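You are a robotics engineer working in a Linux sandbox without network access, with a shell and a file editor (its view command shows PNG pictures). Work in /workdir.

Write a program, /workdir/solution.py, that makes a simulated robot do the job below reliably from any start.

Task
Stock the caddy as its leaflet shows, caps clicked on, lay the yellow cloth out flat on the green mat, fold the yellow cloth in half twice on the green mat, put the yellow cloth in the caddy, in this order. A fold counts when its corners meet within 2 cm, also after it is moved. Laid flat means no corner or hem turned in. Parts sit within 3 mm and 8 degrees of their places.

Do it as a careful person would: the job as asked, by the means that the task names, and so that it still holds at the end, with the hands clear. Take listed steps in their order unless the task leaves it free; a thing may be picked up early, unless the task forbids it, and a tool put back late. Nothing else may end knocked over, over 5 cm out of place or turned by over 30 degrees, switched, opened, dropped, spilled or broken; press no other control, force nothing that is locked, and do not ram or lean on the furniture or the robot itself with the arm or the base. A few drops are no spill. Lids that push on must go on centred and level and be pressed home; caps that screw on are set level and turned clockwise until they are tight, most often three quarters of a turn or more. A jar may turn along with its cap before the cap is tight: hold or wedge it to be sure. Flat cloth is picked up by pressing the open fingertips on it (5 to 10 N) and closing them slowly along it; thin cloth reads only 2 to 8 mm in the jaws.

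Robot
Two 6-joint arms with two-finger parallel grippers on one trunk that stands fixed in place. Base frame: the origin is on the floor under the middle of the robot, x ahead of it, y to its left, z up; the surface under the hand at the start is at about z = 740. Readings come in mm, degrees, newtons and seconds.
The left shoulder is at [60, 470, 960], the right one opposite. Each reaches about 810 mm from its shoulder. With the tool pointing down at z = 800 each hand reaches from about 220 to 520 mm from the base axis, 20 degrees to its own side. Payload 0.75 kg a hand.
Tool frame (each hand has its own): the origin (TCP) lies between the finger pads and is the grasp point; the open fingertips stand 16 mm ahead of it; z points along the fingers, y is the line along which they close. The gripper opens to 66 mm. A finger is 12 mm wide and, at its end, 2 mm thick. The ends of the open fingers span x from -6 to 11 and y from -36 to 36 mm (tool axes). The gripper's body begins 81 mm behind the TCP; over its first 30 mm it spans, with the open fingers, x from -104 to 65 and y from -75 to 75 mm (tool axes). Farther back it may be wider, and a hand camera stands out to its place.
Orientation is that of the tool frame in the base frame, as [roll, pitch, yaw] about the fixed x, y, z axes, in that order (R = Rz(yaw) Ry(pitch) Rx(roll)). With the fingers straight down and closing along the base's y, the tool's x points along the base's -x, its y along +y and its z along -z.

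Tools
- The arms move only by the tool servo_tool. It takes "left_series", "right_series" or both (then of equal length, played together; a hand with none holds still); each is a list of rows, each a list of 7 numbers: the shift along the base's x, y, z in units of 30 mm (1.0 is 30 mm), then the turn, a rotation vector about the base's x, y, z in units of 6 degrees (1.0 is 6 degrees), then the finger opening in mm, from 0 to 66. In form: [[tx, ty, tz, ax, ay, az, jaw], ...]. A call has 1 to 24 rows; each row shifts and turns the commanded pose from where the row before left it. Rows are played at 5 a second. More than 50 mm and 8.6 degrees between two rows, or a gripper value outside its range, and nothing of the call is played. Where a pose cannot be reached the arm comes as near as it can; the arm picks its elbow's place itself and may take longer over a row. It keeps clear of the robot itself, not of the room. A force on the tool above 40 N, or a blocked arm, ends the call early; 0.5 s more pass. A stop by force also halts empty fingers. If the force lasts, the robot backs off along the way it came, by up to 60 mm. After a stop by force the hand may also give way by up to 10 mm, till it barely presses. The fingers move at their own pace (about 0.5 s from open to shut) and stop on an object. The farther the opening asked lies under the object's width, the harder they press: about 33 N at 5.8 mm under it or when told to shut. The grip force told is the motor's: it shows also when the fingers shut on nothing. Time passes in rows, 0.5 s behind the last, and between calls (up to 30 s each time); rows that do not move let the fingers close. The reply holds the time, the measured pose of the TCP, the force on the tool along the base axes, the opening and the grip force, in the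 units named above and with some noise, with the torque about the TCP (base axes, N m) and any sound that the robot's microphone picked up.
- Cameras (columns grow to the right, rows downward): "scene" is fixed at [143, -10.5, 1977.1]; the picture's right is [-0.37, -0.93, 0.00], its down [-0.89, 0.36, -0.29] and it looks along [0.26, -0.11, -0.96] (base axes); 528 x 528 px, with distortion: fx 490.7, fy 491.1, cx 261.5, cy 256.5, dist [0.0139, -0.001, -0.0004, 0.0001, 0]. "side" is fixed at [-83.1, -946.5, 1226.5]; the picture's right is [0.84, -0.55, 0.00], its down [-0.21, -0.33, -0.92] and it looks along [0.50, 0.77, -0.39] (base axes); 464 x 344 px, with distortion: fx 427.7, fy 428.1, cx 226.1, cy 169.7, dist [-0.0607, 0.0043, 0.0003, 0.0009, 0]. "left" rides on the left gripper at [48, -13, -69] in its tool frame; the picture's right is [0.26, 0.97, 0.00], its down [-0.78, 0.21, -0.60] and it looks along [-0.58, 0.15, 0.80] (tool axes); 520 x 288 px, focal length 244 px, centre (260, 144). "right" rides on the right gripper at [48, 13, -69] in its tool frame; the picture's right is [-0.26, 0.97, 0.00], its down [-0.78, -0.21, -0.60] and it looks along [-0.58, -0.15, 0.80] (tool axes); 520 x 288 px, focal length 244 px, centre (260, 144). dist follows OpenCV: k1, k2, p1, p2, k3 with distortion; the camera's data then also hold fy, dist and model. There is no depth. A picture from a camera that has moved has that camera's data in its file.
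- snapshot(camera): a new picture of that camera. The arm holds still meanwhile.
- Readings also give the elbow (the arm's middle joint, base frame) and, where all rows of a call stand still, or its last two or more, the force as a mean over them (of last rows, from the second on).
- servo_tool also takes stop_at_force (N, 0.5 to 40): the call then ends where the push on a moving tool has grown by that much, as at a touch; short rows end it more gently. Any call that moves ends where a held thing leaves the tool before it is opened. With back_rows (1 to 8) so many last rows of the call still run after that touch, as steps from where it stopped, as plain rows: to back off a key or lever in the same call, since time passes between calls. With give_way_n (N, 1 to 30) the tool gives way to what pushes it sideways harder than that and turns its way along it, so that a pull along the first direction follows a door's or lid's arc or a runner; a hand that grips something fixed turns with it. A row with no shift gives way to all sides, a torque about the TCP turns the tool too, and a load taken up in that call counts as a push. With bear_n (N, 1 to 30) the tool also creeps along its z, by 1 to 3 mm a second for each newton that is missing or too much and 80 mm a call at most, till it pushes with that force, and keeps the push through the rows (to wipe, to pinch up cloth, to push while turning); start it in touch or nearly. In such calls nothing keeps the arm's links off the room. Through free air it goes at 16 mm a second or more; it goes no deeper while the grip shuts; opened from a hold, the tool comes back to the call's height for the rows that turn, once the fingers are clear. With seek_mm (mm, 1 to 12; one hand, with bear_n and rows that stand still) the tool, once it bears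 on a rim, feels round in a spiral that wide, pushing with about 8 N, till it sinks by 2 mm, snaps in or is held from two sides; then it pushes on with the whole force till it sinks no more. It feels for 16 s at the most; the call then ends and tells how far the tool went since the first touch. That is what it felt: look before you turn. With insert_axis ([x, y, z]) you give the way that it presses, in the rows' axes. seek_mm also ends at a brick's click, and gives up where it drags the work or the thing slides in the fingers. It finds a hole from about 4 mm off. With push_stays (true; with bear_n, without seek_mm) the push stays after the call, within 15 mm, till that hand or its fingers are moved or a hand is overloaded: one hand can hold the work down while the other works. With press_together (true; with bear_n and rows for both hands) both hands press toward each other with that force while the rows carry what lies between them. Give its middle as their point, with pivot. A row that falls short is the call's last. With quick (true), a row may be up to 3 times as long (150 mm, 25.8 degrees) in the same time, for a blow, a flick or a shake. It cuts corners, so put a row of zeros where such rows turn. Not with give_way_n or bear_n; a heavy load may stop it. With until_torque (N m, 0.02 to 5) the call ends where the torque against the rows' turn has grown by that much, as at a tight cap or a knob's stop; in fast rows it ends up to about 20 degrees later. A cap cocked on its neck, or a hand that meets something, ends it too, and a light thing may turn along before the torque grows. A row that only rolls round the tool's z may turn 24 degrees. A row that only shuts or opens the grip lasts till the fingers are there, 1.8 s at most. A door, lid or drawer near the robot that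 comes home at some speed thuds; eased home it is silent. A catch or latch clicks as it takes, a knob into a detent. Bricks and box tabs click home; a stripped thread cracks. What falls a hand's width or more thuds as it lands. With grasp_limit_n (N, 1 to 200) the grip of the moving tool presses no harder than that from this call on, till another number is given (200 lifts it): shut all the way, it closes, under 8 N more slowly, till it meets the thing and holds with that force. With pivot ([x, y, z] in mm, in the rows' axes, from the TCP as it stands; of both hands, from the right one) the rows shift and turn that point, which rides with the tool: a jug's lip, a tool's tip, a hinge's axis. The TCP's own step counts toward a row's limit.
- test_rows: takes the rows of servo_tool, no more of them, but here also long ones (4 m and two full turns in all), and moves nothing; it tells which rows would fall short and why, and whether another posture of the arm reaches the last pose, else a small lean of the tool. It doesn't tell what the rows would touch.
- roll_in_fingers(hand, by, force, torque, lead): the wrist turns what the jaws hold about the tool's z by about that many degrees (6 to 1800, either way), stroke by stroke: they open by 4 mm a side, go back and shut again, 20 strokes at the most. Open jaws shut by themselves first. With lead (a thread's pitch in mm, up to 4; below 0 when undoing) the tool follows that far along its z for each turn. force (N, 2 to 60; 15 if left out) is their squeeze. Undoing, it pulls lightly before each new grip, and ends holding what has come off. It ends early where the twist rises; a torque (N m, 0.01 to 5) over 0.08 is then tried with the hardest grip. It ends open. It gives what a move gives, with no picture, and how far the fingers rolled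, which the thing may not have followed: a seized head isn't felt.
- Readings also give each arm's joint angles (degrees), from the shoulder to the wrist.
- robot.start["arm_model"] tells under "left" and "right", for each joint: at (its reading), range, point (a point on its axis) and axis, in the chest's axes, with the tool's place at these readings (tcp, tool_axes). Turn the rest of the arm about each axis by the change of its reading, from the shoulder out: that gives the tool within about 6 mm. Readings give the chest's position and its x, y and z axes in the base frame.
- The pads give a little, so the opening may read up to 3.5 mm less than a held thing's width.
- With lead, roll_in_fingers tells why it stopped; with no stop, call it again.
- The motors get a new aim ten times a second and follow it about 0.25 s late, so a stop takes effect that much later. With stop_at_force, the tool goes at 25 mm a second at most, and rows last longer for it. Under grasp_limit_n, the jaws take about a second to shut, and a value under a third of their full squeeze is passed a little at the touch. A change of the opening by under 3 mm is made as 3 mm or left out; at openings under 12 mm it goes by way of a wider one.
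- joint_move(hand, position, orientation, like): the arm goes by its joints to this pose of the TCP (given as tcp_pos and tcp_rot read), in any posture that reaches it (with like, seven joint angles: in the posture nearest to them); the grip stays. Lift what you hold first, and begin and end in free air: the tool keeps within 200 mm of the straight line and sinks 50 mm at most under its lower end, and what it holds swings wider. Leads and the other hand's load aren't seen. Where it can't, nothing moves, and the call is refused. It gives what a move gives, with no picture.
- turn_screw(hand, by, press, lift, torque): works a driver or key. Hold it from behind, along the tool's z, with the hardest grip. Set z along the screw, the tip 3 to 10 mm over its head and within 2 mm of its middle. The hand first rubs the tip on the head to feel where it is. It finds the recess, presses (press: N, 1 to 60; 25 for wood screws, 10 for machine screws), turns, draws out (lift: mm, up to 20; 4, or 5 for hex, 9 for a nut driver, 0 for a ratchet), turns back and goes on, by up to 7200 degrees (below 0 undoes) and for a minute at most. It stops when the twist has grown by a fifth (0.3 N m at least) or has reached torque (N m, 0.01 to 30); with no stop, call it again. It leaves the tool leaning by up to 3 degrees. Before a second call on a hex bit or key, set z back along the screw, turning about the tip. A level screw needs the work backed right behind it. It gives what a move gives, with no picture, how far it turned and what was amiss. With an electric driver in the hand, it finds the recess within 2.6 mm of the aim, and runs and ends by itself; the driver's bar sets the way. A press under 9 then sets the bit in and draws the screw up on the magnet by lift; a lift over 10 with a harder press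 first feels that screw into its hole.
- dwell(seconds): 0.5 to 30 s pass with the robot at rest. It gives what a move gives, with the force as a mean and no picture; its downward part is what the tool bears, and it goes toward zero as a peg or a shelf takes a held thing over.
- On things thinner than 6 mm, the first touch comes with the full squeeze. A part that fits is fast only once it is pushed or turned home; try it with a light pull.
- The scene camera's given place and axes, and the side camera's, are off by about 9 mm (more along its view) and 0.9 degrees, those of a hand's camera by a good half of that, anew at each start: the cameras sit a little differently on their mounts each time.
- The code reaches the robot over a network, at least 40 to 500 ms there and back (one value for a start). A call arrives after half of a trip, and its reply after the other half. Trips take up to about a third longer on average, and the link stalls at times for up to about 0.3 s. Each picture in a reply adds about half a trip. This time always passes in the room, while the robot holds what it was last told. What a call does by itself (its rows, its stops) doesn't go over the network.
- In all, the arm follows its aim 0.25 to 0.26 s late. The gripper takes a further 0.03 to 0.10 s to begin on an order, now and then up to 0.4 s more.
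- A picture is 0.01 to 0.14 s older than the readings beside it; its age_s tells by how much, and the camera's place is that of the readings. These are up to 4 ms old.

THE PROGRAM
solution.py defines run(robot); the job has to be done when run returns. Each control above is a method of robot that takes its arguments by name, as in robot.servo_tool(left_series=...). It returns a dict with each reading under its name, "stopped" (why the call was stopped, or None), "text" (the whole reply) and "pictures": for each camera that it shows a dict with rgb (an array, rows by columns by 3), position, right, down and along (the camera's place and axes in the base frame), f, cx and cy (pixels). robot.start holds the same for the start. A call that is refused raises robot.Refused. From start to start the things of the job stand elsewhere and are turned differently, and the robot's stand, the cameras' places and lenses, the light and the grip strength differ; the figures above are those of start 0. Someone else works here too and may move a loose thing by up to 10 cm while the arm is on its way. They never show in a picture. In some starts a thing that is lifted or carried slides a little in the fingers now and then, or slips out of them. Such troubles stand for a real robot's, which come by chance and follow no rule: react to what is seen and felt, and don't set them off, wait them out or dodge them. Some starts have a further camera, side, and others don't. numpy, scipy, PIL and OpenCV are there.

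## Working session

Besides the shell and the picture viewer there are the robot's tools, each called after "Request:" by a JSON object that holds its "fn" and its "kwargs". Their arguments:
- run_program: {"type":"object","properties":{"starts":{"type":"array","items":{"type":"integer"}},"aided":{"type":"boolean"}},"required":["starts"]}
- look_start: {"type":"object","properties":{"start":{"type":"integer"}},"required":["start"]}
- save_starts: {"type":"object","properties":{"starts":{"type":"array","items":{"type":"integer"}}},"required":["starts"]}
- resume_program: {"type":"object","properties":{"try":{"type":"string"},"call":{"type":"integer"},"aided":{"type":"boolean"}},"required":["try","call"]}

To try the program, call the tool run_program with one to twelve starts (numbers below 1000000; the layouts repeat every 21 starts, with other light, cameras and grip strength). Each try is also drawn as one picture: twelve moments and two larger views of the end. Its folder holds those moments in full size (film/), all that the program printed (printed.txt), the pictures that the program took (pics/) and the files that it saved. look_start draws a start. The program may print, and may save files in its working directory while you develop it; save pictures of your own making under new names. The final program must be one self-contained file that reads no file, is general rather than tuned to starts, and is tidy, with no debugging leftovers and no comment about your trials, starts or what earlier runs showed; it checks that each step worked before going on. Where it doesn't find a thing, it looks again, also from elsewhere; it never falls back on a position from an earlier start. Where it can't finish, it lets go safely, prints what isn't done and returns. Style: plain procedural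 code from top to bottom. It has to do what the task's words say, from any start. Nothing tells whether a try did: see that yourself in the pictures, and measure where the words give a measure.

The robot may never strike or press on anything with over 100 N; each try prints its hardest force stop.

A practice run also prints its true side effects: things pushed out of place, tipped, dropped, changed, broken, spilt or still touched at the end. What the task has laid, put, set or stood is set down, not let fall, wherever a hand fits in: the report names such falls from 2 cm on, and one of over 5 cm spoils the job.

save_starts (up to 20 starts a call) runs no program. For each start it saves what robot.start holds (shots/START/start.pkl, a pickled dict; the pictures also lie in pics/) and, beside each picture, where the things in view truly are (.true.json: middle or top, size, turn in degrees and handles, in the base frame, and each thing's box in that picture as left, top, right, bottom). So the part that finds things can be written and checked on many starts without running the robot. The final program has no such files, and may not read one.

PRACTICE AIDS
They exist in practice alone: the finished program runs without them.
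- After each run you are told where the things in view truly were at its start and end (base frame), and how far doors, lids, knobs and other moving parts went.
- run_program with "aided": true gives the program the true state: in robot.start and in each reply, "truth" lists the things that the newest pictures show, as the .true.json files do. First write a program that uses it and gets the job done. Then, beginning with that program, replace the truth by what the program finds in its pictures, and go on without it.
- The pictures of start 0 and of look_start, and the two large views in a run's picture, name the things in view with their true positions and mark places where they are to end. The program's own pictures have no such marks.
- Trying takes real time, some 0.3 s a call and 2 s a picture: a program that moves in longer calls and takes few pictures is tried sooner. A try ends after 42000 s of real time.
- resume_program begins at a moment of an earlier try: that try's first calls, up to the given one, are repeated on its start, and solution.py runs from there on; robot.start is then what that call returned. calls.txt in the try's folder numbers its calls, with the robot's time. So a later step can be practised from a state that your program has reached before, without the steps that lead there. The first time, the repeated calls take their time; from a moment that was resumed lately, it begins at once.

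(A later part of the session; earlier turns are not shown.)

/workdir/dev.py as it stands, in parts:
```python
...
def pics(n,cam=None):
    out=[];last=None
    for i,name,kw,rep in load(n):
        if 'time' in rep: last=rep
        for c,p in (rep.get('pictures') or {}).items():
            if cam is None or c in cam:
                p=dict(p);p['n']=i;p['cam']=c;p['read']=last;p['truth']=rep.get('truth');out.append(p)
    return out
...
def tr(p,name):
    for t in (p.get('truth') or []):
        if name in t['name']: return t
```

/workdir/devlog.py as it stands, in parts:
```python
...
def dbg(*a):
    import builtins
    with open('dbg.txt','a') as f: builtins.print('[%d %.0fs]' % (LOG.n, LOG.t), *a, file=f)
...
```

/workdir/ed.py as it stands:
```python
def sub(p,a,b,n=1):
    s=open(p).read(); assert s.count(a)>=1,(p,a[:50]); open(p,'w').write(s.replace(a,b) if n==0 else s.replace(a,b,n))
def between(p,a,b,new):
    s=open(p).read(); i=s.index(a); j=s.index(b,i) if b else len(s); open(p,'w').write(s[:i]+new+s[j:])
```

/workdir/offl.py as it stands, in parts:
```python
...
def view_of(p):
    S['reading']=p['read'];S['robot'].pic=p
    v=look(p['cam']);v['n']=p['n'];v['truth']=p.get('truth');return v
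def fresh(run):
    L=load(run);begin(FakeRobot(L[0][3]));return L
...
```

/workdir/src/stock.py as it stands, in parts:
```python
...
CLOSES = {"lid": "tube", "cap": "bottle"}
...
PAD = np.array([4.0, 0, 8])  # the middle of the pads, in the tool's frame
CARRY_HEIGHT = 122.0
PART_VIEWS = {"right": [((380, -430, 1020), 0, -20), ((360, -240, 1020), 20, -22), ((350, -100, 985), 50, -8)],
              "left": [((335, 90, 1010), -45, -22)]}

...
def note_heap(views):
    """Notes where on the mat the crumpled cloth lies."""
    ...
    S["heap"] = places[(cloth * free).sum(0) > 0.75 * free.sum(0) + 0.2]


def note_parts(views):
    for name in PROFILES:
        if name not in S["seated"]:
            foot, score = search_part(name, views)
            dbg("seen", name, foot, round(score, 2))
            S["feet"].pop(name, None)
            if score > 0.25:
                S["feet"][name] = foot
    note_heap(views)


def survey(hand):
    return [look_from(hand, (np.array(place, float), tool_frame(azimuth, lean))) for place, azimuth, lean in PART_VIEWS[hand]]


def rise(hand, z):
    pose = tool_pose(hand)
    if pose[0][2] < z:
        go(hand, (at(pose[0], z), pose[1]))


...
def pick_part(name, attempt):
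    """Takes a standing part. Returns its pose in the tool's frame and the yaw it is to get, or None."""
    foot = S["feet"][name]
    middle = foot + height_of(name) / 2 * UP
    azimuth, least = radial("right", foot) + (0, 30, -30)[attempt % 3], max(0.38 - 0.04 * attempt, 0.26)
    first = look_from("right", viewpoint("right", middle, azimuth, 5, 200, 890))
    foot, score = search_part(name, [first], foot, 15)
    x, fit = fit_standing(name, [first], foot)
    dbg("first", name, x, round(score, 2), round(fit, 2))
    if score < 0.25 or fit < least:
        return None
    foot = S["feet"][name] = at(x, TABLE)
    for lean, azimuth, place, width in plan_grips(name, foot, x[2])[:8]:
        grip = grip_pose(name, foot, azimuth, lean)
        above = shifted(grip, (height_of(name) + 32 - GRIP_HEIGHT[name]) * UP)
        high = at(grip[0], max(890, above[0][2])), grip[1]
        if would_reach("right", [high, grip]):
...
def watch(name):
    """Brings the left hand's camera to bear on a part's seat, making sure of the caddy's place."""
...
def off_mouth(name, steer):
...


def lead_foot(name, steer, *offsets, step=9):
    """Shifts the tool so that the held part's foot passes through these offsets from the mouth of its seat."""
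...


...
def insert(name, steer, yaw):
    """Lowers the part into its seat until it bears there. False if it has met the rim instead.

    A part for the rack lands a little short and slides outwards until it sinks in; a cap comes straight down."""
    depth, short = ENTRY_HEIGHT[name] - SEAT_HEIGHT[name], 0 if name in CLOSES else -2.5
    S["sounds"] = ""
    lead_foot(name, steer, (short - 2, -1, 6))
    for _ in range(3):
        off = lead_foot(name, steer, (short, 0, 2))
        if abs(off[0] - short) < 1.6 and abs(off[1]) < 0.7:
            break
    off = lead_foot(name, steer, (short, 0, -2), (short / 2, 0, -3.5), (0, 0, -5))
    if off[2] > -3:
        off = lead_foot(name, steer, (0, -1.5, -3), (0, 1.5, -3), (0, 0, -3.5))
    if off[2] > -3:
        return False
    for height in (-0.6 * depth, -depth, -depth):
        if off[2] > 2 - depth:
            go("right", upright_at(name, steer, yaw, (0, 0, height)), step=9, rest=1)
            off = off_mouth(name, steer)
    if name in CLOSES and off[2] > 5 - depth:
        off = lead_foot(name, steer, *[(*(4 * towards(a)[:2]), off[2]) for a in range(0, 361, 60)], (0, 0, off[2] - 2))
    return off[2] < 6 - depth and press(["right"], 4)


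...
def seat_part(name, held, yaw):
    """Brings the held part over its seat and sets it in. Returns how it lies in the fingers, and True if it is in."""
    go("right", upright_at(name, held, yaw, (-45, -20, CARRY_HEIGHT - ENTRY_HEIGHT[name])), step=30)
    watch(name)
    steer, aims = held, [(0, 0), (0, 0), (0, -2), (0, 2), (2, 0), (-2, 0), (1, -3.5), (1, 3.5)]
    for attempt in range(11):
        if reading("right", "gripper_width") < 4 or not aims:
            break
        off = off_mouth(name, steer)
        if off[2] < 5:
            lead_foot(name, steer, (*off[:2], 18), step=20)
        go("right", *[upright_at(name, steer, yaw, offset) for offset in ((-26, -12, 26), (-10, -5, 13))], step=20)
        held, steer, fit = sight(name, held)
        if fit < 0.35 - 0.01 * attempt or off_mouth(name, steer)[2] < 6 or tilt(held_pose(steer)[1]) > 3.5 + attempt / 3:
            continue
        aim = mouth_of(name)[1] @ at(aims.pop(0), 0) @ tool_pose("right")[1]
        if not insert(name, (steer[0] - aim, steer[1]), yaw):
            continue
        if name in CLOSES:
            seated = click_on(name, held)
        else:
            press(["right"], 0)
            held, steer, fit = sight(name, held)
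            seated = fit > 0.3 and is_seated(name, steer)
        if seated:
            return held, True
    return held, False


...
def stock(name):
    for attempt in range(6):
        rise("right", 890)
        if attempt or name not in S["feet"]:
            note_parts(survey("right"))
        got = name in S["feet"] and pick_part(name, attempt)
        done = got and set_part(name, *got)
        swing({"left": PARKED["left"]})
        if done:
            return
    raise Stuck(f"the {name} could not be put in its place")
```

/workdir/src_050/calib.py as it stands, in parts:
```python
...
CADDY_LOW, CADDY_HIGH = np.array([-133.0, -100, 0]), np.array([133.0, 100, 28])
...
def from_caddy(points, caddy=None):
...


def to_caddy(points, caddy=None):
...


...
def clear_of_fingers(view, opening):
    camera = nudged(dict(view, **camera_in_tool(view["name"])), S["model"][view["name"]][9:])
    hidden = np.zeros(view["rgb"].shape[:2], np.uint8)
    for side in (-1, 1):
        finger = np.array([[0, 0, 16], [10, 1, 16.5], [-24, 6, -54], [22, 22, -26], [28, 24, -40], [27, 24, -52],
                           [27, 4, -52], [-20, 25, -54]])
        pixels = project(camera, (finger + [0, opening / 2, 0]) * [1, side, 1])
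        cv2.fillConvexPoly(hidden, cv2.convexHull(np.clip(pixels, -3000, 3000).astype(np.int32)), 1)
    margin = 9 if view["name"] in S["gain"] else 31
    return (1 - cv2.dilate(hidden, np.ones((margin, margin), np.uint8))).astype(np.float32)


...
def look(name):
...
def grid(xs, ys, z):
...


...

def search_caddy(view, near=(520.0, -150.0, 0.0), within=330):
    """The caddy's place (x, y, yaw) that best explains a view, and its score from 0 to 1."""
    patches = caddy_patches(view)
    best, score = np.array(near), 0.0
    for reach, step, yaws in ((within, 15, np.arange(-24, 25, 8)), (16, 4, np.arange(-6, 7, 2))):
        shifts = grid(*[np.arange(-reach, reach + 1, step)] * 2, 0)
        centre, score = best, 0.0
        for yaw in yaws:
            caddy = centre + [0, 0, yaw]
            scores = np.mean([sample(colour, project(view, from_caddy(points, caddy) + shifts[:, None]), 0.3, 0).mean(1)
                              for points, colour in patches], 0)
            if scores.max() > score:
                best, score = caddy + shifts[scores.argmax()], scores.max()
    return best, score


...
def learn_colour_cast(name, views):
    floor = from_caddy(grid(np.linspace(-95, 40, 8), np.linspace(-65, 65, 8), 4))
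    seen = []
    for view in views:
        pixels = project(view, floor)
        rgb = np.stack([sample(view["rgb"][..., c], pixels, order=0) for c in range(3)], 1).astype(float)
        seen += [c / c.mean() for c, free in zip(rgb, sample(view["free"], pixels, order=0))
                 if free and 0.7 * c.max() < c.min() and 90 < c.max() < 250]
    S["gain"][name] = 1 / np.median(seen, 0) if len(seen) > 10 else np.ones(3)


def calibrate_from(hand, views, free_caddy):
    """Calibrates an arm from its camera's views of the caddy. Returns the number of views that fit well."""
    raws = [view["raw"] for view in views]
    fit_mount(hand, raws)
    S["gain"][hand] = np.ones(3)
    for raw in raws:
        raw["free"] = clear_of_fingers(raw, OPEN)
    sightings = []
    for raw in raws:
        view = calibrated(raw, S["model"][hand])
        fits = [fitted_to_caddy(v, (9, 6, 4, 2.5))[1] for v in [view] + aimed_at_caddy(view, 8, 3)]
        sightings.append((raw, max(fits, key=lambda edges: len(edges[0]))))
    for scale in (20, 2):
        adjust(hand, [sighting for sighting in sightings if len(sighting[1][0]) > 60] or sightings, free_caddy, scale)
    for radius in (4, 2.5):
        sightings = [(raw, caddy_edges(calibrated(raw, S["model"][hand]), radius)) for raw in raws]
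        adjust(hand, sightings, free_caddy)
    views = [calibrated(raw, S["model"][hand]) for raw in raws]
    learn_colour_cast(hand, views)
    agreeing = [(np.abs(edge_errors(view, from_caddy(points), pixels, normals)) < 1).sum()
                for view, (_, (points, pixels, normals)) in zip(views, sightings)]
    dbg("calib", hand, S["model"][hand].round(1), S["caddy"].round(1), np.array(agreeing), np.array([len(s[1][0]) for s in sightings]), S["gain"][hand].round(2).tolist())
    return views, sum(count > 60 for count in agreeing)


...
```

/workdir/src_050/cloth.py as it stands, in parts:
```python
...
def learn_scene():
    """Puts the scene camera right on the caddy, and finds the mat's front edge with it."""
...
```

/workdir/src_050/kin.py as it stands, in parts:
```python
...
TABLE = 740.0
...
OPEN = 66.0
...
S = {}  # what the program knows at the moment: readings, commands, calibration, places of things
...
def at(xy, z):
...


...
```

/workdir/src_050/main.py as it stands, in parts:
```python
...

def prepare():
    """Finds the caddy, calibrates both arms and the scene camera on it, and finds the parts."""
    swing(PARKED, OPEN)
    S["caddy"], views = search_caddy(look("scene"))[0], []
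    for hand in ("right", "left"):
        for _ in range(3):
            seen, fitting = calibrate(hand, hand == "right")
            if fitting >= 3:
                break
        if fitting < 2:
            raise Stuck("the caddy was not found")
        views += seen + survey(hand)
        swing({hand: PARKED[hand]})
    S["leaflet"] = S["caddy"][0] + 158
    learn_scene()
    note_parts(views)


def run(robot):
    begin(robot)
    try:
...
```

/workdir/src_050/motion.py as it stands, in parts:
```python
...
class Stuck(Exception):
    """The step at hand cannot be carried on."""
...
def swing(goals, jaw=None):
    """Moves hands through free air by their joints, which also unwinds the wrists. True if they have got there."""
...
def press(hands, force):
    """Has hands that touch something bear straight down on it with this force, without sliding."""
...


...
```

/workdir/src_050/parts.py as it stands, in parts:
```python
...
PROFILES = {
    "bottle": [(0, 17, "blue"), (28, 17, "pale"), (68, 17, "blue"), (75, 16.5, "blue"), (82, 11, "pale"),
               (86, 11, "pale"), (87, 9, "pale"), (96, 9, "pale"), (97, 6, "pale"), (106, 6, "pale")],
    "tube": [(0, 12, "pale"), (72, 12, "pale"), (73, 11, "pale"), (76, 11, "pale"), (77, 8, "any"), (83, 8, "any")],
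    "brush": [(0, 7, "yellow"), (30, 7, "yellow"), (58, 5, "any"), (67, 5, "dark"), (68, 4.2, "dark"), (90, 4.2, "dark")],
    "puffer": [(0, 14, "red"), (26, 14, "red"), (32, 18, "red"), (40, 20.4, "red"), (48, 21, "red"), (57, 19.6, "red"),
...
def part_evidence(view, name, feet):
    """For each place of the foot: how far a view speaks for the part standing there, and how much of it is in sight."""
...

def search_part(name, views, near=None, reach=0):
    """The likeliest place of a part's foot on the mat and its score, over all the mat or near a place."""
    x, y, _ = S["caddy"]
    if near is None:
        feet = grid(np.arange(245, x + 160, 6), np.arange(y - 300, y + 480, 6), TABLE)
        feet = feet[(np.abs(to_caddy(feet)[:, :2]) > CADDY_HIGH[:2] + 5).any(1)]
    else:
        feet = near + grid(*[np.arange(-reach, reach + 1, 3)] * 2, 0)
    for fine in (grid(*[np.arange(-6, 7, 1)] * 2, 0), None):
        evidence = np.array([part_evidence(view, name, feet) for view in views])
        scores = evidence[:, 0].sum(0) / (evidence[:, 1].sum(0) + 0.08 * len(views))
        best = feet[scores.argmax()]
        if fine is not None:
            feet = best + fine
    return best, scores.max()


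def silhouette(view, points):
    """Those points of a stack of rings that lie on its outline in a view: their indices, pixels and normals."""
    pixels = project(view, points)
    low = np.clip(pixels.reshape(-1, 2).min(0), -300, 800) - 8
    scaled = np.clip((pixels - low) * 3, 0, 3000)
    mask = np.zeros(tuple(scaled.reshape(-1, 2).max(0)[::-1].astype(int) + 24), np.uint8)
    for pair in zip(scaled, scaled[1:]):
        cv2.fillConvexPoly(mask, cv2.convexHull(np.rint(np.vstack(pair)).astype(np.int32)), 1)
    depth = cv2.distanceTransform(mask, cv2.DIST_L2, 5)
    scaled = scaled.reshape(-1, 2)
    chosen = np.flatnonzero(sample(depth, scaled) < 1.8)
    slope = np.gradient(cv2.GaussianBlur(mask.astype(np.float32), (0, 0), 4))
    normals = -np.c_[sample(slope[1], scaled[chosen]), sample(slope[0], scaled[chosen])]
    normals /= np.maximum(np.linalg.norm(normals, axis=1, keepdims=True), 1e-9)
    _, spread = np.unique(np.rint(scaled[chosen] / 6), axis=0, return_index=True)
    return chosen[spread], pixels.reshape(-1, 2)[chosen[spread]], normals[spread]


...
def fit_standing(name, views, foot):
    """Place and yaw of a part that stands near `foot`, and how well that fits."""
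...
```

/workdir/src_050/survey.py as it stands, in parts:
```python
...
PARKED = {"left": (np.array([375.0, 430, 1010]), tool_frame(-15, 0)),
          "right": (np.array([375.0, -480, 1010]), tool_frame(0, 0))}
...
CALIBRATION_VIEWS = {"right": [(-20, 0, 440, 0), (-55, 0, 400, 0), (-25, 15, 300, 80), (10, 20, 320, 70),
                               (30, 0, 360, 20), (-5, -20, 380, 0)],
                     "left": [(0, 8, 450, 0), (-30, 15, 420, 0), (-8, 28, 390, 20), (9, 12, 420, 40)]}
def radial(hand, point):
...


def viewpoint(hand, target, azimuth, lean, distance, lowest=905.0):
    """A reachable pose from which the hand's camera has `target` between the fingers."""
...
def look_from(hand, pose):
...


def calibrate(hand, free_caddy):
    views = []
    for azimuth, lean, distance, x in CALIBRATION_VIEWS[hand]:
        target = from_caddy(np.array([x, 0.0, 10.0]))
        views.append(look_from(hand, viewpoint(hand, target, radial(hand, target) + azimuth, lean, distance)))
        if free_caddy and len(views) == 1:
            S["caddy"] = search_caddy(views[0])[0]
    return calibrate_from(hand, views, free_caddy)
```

```bash
cd /workdir && cp -r src src_053 && cat > e1.py <<'E'
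from ed import *
# calibration
sub('src/calib.py','margin = 9 if view["name"] in S["gain"] else 31','margin = 9 if view["name"] in S["fingers"] else 31')
sub('src/calib.py','def search_caddy(view, near=(520.0, -150.0, 0.0), within=330):','def search_caddy(view, near, within):')
sub('src/calib.py','if free and 0.7 * c.max() < c.min()','if free and 0.62 * c.max() < c.min()')
sub('src/calib.py','''def calibrate_from(hand''','''def first_sight(view, near, within):
    """Finds the caddy in a view whose colour cast is not known yet."""
    found = []
    for warmth in (0, 0.12, -0.12):
        S["gain"][view["name"]] = np.array([1 - warmth, 1, 1 + warmth])
        found.append(search_caddy(dict(view), near, within))
    dbg("first sight", view["name"], [(c.round(), round(s, 2)) for c, s in found])
    S["caddy"] = max(found, key=lambda option: option[1])[0]
    learn_colour_cast(view["name"], [view])


def calibrate_from(hand''')
sub('src/calib.py','''    S["gain"][hand] = np.ones(3)
    for raw in raws:
        raw["free"]''','''    learn_colour_cast(hand, views)
    for raw in raws:
        raw["free"]''')
between('src/survey.py','def calibrate(hand',None,'''def calibrate(hand, unsure):
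    """Calibrates an arm on the caddy, whose place is unsure by so many mm. Returns the views, and how many fit well."""
    views, S["model"][hand] = [], np.zeros(15)
    for azimuth, lean, distance, x in CALIBRATION_VIEWS[hand]:
        target = from_caddy(np.array([x, 0.0, 10.0]))
        views.append(look_from(hand, viewpoint(hand, target, radial(hand, target) + azimuth, lean, distance)))
        if unsure and len(views) == 1:
            first_sight(views[0], S["caddy"], unsure)
    return calibrate_from(hand, views, unsure > 0)
''')
between('src/main.py','def prepare','def run','''def prepare():
    """Finds the caddy, calibrates both arms and the scene camera on it, and finds the parts."""
    for unsure, needed in ((105, 3), (210, 3), (330, 2)):
        swing(PARKED, OPEN)
        first_sight(look("scene"), (520.0, -150.0, 0.0), 330)
        views = []
        for hand in ("right", "left"):
            seen, fitting = calibrate(hand, unsure * (hand == "right"))
            if fitting < needed:
                break
            views += seen + survey(hand)
            swing({hand: PARKED[hand]})
        else:
            S["leaflet"] = S["caddy"][0] + 158
            learn_scene()
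            return note_parts(views)
    raise Stuck("the caddy was not found")


''')
# parts
between('src/parts.py','def search_part','def silhouette','''def part_scores(name, views, feet):
    """How well the views together speak for a part at each place of its foot; and the evidence of each view."""
    evidence = np.array([part_evidence(view, name, feet) for view in views])
    return evidence[:, 0].sum(0) / (evidence[:, 1].sum(0) + 0.08 * len(views)), evidence


def search_part(name, views, near, reach):
    """The place near another at which a part's colours fit best, and its score."""
    for span, step in ((reach, 3), (6, 1)):
        feet = near + grid(*[np.arange(-span, span + 1, step)] * 2, 0)
        scores = part_scores(name, views, feet)[0]
        near = feet[scores.argmax()]
    return near, scores.max()


''')
open('src/parts.py','a').write('''

def find_part(name, views):
    """Where on the mat a part stands, or None. Its colours suggest places, and its outline decides between them."""
    x, y, _ = S["caddy"]
    feet = grid(np.arange(S["front"] + 14, x + 160, 6), np.arange(y - 300, y + 480, 6), TABLE)
    feet = feet[(np.abs(to_caddy(feet)[:, :2]) > CADDY_HIGH[:2] + 5).any(1)]
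    (scores, evidence), highest, best = part_scores(name, views, feet), 0.7, None
    for _ in range(3):
        i = scores.argmax()
        speaks, seen = evidence[:, :, i].T
        clearest = [views[k] for k in np.argsort(-seen - 0.3 * speaks)[:3] if seen[k] > 0.3]
        if clearest and scores[i] > max(0.15, highest - 1):
            foot, score = search_part(name, views, feet[i], 0)
            place, fit = fit_standing(name, clearest, foot)
            dbg("seen", name, place, round(score, 2), round(fit, 2))
            if fit > 0.4 and score + fit > highest:
                highest, best = score + fit, at(place, TABLE)
        scores[np.linalg.norm(feet - feet[i], axis=1) < 35] = -1
    return best
''')
between('src/stock.py','def note_parts','def survey','''def note_parts(views):
    feet = {name: find_part(name, views) for name in PROFILES if name not in S["seated"]}
    S["feet"] = {name: foot for name, foot in feet.items() if foot is not None}
    note_heap(views)


''')
sub('src/stock.py','''    foot, score = search_part(name, [first], foot, 15)
    x, fit = fit_standing(name, [first], foot)
''','''    by_colour, score = search_part(name, [first], foot, 15)
    x, fit = max((fit_standing(name, [first], start) for start in (foot, by_colour)), key=lambda found: found[1])
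''')
sub('src/stock.py','''            note_parts(survey("right"))
''','''            look_round()
''')
sub('src/stock.py','''def rise(hand, z):''','''def look_round():
    """Finds anew the parts that are still on the mat."""
    views = []
    for hand in ("right", "left"):
        views += survey(hand)
        swing({hand: PARKED[hand]})
    note_parts(views + [look("scene")])


def rise(hand, z):''')
# insertion
sub('src/stock.py','return off[2] < 6 - depth and press(["right"], 4)','return off[2] < (6 if name in CLOSES else 10) - depth and press(["right"], 4)')
E
python3 e1.py; python3 sh.py 053 56 2>&1 | grep -n -iE "brush" | head; grep -nE "brush" runs/053_start56/dbg.txt | cut -c1-250 | head -30
```

```text
12:119 sight 0.59 [320, 68] [45, 86] brush EST [-11.7 -7.8 39.3] 3 TRUE (([-12.5, -8. ]), 33.0, 1) [-14.2 -5.6 17.3]-0 [-3.4 -0.8 6.5]0 [-0.6 -0.9 5.4]5 [-2.4 -0.9 -3.2]-0 [-7.2 -0.2 -2.7]-7 [-1.6 0.5 0.5]3 [-0.8 0.5 -4.8]5 [-0. 1.2 -15.5]1 [ 1.5 1.6 -15.7]13 [ 2.2 1.3 -16. ]17 [-0. 0.5 0.5]-6
13:133 sight 0.69 [349, 61] [60, 64] brush EST [-2.2 -9. 42.8] 2 TRUE (([-2.5, -9. ]), 36.0, 0) [-6.1 -8.7 20.8]0 [-5.1 -2.1 7.1]6 [-1.1 -0.2 3.3]2 [-1.7 0. -5.4]0 [-0.5 -0.7 -14.8]0 [ 1.5 0.4 -14.9]10 [ 1.9 0.7 -15.2]15 [-1.1 0.3 -1.8]-7
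14:144 sight 0.64 [343, 51] [63, 69] brush EST [-7.3 -7.1 41.2] 2 TRUE (([-7.5, -8. ]), 34.0, 3) [-8.2 -5.1 19.2]1 [-8.2 -3.1 19.2]1 [-3.9 -2.6 8. ]3 [0.6 -2. 7.6]7 [2. 0.1 7.3]9 [-0.2 1.4 6.9]9 [3.6 5.1 5.7]21 [6.3 17.1 1.5]23 [6.4 15.1 1.5]23 [1.7 16.1 1.9]3
15:155 sight 0.55 [108, 7] [52, 66] brush EST [-9.9 -37.8 24.8] 11 TRUE (([ 5.5, -20. ]), 23.0, 23) [-29.3 -37.4 3.7]11 [-35.3 -37.1 4.8]-5
16:160 sight 0.68 [112, 9] [69, 71] brush EST [-7.8 -8.2 32.7] 8 TRUE (([7.5, 10. ]), 33.0, 13) [-12.8 -10.6 11.1]2
17:164 sight 0.67 [119, 19] [60, 74] brush EST [-5.9 -6.8 37.9] 0 TRUE (([8.5, 11. ]), 38.0, 5) [-7.6 -4.4 15.9]2 [-7.6 -6.4 15.9]2 [-4.6 -2.1 5.6]2 [-2.6 -1.2 2.7]2 [-0.3 -0.7 2.7]2 [-3.1 -1.1 0.4]-2 [2.5 1.3 0.3]6 [2.6 1.5 0.1]10 [2.7 3.5 0.2]10 [-3.3 1.8 4.3]-8
18:175 sight 0.55 [122, 9] [62, 69] brush EST [-10.6 -5.3 40.5] 2 TRUE (([4.5, 13. ]), 41.0, 6) [-11. -2.3 18.5]2 [-13. -2.3 18.5]2 [-4.2 -2.3 6.6]3 [-2.9 0. 1.1]3 [1.3 0.6 0.3]6 [2.9 0.8 0.2]9 [4.9 0.8 0.2]9 [-1.5 0.8 1.6]-7
19:184 sight 0.65 [119, 25] [59, 78] brush EST [-3.5 -10.1 41.4] 1 TRUE (([10.5, 8. ]), 42.0, 5) [-6.2 -8.8 19.4]1 [-4.2 -8.8 19.4]1 [-5.3 -0.9 6. ]4 [-0.3 -0.1 2.2]2 [-3.4 -0.9 0.3]-2 [-3.7 -1. 0.4]-5 [2.4 0.8 0.1]3 [3. 1.1 0.2]5 [1. 1.1 0.2]5 [-4.5 0.2 7.3]-7
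20:195 sight 0.63 [112, 10] [59, 80] brush EST [-10. -4.9 40.2] 1 TRUE (([3.5, 14. ]), 41.0, 4) [-10.7 -1.4 18.2]2 [-11.7 2.1 18.2]2 [-4.1 0. 6.3]1 [-2.3 -0.5 1.8]3 [2.8 -0. 0. ]5 [2.7 -0.3 0. ]7 [3.7 -3.8 0. ]7 [-2.3 -5.8 1.8]-6
21:204 sight 0.63 [112, 17] [62, 73] brush EST [-6.5 -5.4 44.7] 1 TRUE (([7.5, 13. ]), 45.0, 4) [-6.8 -2.7 22.8]2 [-7.8 -6.2 22.8]2 [-2.9 -2.9 8.5]3 [-3. -3.6 0.4]6 [-3.1 -3.6 0.3]1 [-3.3 -3.4 0.4]-4 [1. -1. 0.3]6 [2.2 -0.4 0.3]9
6:[33 41s] seen brush [ 320.  -278.7  740. ] 0.6
58:[103 132s] first brush [ 320.6 -280.6   14.1] 0.91 0.93
65:[119 152s] sight [ 0.1  0.   0.   0.2 -1.3  0.5 -0.   0.   0.  -0.6  0.2  1.  -1.8 -0.2 -1.1  0.3  2.8  1.6  0.4 -0.1] 0.59 [320, 68] [45, 86] brush EST [-11.7  -7.8  39.3] 3 TRUE (array([-12.5,  -8. ]), 33.0, 1)
85:[133 168s] sight [-0.   0.2 -0.   1.3 -1.8  0.1 -0.1 -0.1 -0.1  0.6  0.3  1.3  0.2 -0.1 -0.5 -2.   1.5  1.8 -1.5  0. ] 0.69 [349, 61] [60, 64] brush EST [-2.2 -9.  42.8] 2 TRUE (array([-2.5, -9. ]), 36.0, 0)
99:[144 179s] sight [-0.   0.2 -0.   2.2 -1.9 -0.3  0.  -0.  -0.1  1.3  0.4  1.2 -0.1 -0.5 -0.5  1.5  0.5  1.4 -0.9 -0.1] 0.64 [343, 51] [63, 69] brush EST [-7.3 -7.1 41.2] 2 TRUE (array([-7.5, -8. ]), 34.0, 3)
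116:[155 192s] sight [-0.1  0.2  0.   3.3 -0.9  0.3 -0.   0.   0.   1.2  0.3  1.5  4.7  0.5  3.7 -2.9  8.8  2.  -0.2 -0.1] 0.55 [108, 7] [52, 66] brush EST [ -9.9 -37.8  24.8] 11 TRUE (array([  5.5, -20. ]), 23.0, 23)
121:[160 197s] sight [-0.   0.   0.1  3.6 -0.9  0.5  0.  -0.  -0.   1.3  0.3  1.3 -0.2 -0.   2.5  0.3  7.9 -0.7 -0.2 -0.1] 0.68 [112, 9] [69, 71] brush EST [-7.8 -8.2 32.7] 8 TRUE (array([ 7.5, 10. ]), 33.0, 13)
124:[164 201s] sight [-0.   0.1 -0.   4.1 -0.7  0.4  0.  -0.  -0.   1.9  0.3  1.2  0.1 -0.1  0.5  0.1  0.1  0.3 -0.7 -0.1] 0.67 [119, 19] [60, 74] brush EST [-5.9 -6.8 37.9] 0 TRUE (array([ 8.5, 11. ]), 38.0, 5)
141:[175 213s] sight [ 0.   0.   0.   4.4 -0.8  0.2  0.   0.1  0.   1.4  0.4  1.2  0.1 -0.6  0.3  1.   0.7  0.6  0.5 -0. ] 0.55 [122, 9] [62, 69] brush EST [-10.6  -5.3  40.5] 2 TRUE (array([ 4.5, 13. ]), 41.0, 6)
154:[184 223s] sight [ 0.  -0.   0.   4.5 -1.2 -0.  -0.  -0.1 -0.   2.1  0.5  1.3  0.2  0.2 -0.   0.4  0.4  0.3 -0.8 -0. ] 0.65 [119, 25] [59, 78] brush EST [ -3.5 -10.1  41.4] 1 TRUE (array([10.5,  8. ]), 42.0, 5)
171:[195 235s] sight [-0.   0.   0.   4.9 -1.4 -0.1  0.   0.   0.   2.   0.4  1.4  0.1  0.1 -0.   0.4  0.   0.5 -0.   0.1] 0.63 [112, 10] [59, 80] brush EST [-10.   -4.9  40.2] 1 TRUE (array([ 3.5, 14. ]), 41.0, 4)
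184:[204 245s] sight [-0.   0.1  0.   5.4 -1.4 -0.   0.   0.   0.   1.8  0.4  1.6 -0.1 -0.2  0.2  0.8 -0.5 -0.2  0.1 -0. ] 0.63 [112, 17] [62, 73] brush EST [-6.5 -5.4 44.7] 1 TRUE (array([ 7.5, 13. ]), 45.0, 4)
198:[226 277s] seen brush [ 325.  -291.3  740. ] 0.54
202:[228 280s] first brush [ 322.4 -284.3   11.5] 0.87 0.91
210:[250 304s] sight [ 0.1 -0.1  0.1  3.1 -1.3 -0.   0.   0.  -0.1  1.1  0.7  1.1  0.9 -0.4  3.6  0.3  1.4  1.3  1.4 -0.3] 0.71 [332, 86] [50, 130] brush EST [-12.   -4.1  33.9] 1 TRUE (array([-13.5,  -8. ]), 34.0, 0)
222:[261 316s] sight [ 0.  -0.   0.1  2.4 -1.9 -0.2 -0.   0.  -0.1  0.9  1.2  1.3  0.5  0.4 -0.6 -0.2  3.4  1.3  0.3 -0.4] 0.63 [330, 117] [29, 106] brush EST [-0.7 -1.  -0. ] 3 TRUE (array([-1.5, -5. ]), 0.0, 0)
223:[264 324s] DONE brush (array([-1.5, -5. ]), 0.0, 0)
```

```bash
cd /workdir && cat > e2.py <<'E'
from ed import *
sub('src/stock.py','''        off = lead_foot(name, steer, (short, 0, 2))
        if abs''','''        off = lead_foot(name, steer, (short, 0, 2))
        if off[2] > EARLY:
            return False
        if abs''')
sub('src/stock.py','''CARRY_HEIGHT = 122.0
''','''CARRY_HEIGHT = 122.0
EARLY = 6.5  # a part that stops so far above its seat's mouth hangs lower in the fingers than it looked
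''')
sub('src/stock.py','''        if off[2] < 5:
            lead_foot(name, steer, (*off[:2], 18), step=20)
''','''        if off[2] < 10:
            lead_foot(name, steer, (*off[:2], 20), step=20)
            watch(name)
''')
sub('src/stock.py','''        if not insert(name, (steer[0] - aim, steer[1]), yaw):
            continue
''','''        if not insert(name, (steer[0] - aim, steer[1]), yaw):
            if off_mouth(name, steer)[2] > EARLY:
                held = held[0] - EARLY * held[1][:, 2], held[1]
            continue
''')
E
python3 e2.py; cat > t64.py <<'E'
import re,glob,numpy as np
v=[]
for r in sorted(glob.glob('runs/032_*')+glob.glob('runs/053_*')):
    L=open(r+'/dbg.txt').read().split('\n')
    for i,l in enumerate(L):
        if ' sight ' in l:
            a=[]
            for m in L[i+1:i+8]:
                if '   at ' not in m: break
                a.append(float(re.search(r'at \[([^\]]*)\]',m)[1].split()[2]))
            if len(a)>=5: v.append((a[4],r[5:],a))
v.sort(reverse=True);print(len(v));[print(x) for x in v[:12]]
E
python3 t64.py; cat > t65.py <<'E'
from offl import *
import sys
QUIET=True
def dbg(*a):
    if a[0]=='first sight': print('   ',a[1],a[2])
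for run in sys.argv[1:]:
    L=fresh('runs/'+run);P=[p for p in pics('runs/'+run) if p['n']>0][:2];print(run,tr(P[0],'white cleaning')['centre'])
    first_sight(view_of(P[0]),(520.,-150.,0.),330);first_sight(view_of(P[1]),S['caddy'],105);print('   ',S['caddy'],S['gain'])
E
python3 t65.py 053_start42 053_start47 053_start46 032_start29 032_start30
```

```text
214
(7.6, '053_start56', [19.2, 19.2, 8.0, 8.0, 7.6, 7.6, 7.3])
(5.4, '053_start56', [17.3, 17.3, 6.5, 6.5, 5.4, 5.4, -3.2])
(4.7, '032_start38', [12.6, 12.6, 6.6, 6.6, 4.7, 4.7, 0.3])
(4.6, '053_start61', [14.8, 14.8, 6.5, 6.5, 4.6, 4.6, -0.1])
(4.0, '053_start61', [10.3, 10.3, 5.9, 5.9, 4.0, 4.0, -1.2])
(3.9, '053_start43', [13.2, 13.2, 4.8, 4.8, 3.9, 3.9, 0.2])
(3.8, '032_start23', [19.0, 19.0, 5.8, 5.8, 3.8, 3.8, -5.2])
(3.7, '053_start56', [11.7, 11.7, 5.7, 5.7, 3.7, 3.7, -0.2])
(3.7, '032_start31', [12.2, 12.2, 5.2, 5.2, 3.7, 3.7, -1.2])
(3.6, '053_start61', [12.0, 12.0, 5.3, 5.3, 3.6, 3.6, -1.1])
(3.6, '032_start32', [21.2, 21.2, 6.0, 6.0, 3.6, 3.6, -0.2])
(3.5, '032_start39', [11.6, 11.6, 7.2, 7.2, 3.5, 3.5, 0.7])
053_start42 [500.0, -310.0, 754.0]
first sight scene [(array([ 494., -319.,    0.]), np.float32(0.9)), (array([ 494., -315.,    0.]), np.float32(0.9)), (array([ 494., -323.,    0.]), np.float32(0.24))]
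first sight right [(array([ 490., -286.,  -10.]), np.float32(0.29)), (array([ 494., -304.,   -2.]), np.float32(0.84)), (array([ 524., -202.,  -22.]), np.float32(0.22))]
    [ 494. -304.   -2.] {'scene': array([0.96, 0.99, 1.05]), 'right': array([0.84, 1.02, 1.2 ])}
053_start47 [500.0, -260.0, 754.0]
first sight scene [(array([ 501., -236.,   -2.]), np.float32(0.94)), (array([ 505., -236.,    0.]), np.float32(0.97)), (array([ 493., -236.,    0.]), np.float32(0.3))]
first sight right [(array([ 434., -243.,   -6.]), np.float32(0.84)), (array([ 434., -243.,   -6.]), np.float32(0.84)), (array([ 422., -229.,   -4.]), np.float32(0.33))]
    [ 434. -243.   -6.] {'scene': array([0.91, 0.99, 1.12]), 'right': array([0.95, 0.98, 1.07])}
053_start46 [500.0, -260.0, 754.0]
first sight scene [(array([ 479., -334.,    0.]), np.float32(0.78)), (array([ 479., -334.,    0.]), np.float32(0.79)), (array([ 497., -286.,   -2.]), np.float32(0.16))]
first sight right [(array([ 513., -263.,    2.]), np.float32(0.88)), (array([ 513., -263.,    2.]), np.float32(0.88)), (array([ 513., -262.,    2.]), np.float32(0.49))]
    [ 513. -263.    2.] {'scene': array([0.95, 0.99, 1.08]), 'right': array([0.97, 0.99, 1.04])}
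032_start29 [500.0, -260.0, 754.0]
first sight scene [(array([ 516., -292.,    0.]), np.float32(0.97)), (array([ 516., -293.,    2.]), np.float32(0.96)), (array([ 528., -292.,    2.]), np.float32(0.65))]
first sight right [(array([ 509., -266.,    2.]), np.float32(0.93)), (array([ 505., -266.,    0.]), np.float32(0.9)), (array([ 509., -269.,    2.]), np.float32(0.68))]
    [ 509. -266.    2.] {'scene': array([0.98, 0.98, 1.04]), 'right': array([0.99, 0.98, 1.03])}
032_start30 [500.0, -260.0, 754.0]
first sight scene [(array([ 497., -266.,    0.]), np.float32(0.93)), (array([ 505., -266.,    0.]), np.float32(0.88)), (array([ 497., -262.,   -2.]), np.float32(0.71))]
first sight right [(array([ 497., -266.,    0.]), np.float32(0.91)), (array([ 497., -266.,    0.]), np.float32(0.91)), (array([ 478., -262.,    0.]), np.float32(0.33))]
    [ 497. -266.    0.] {'scene': array([0.99, 0.99, 1.02]), 'right': array([0.95, 0.99, 1.07])}
```

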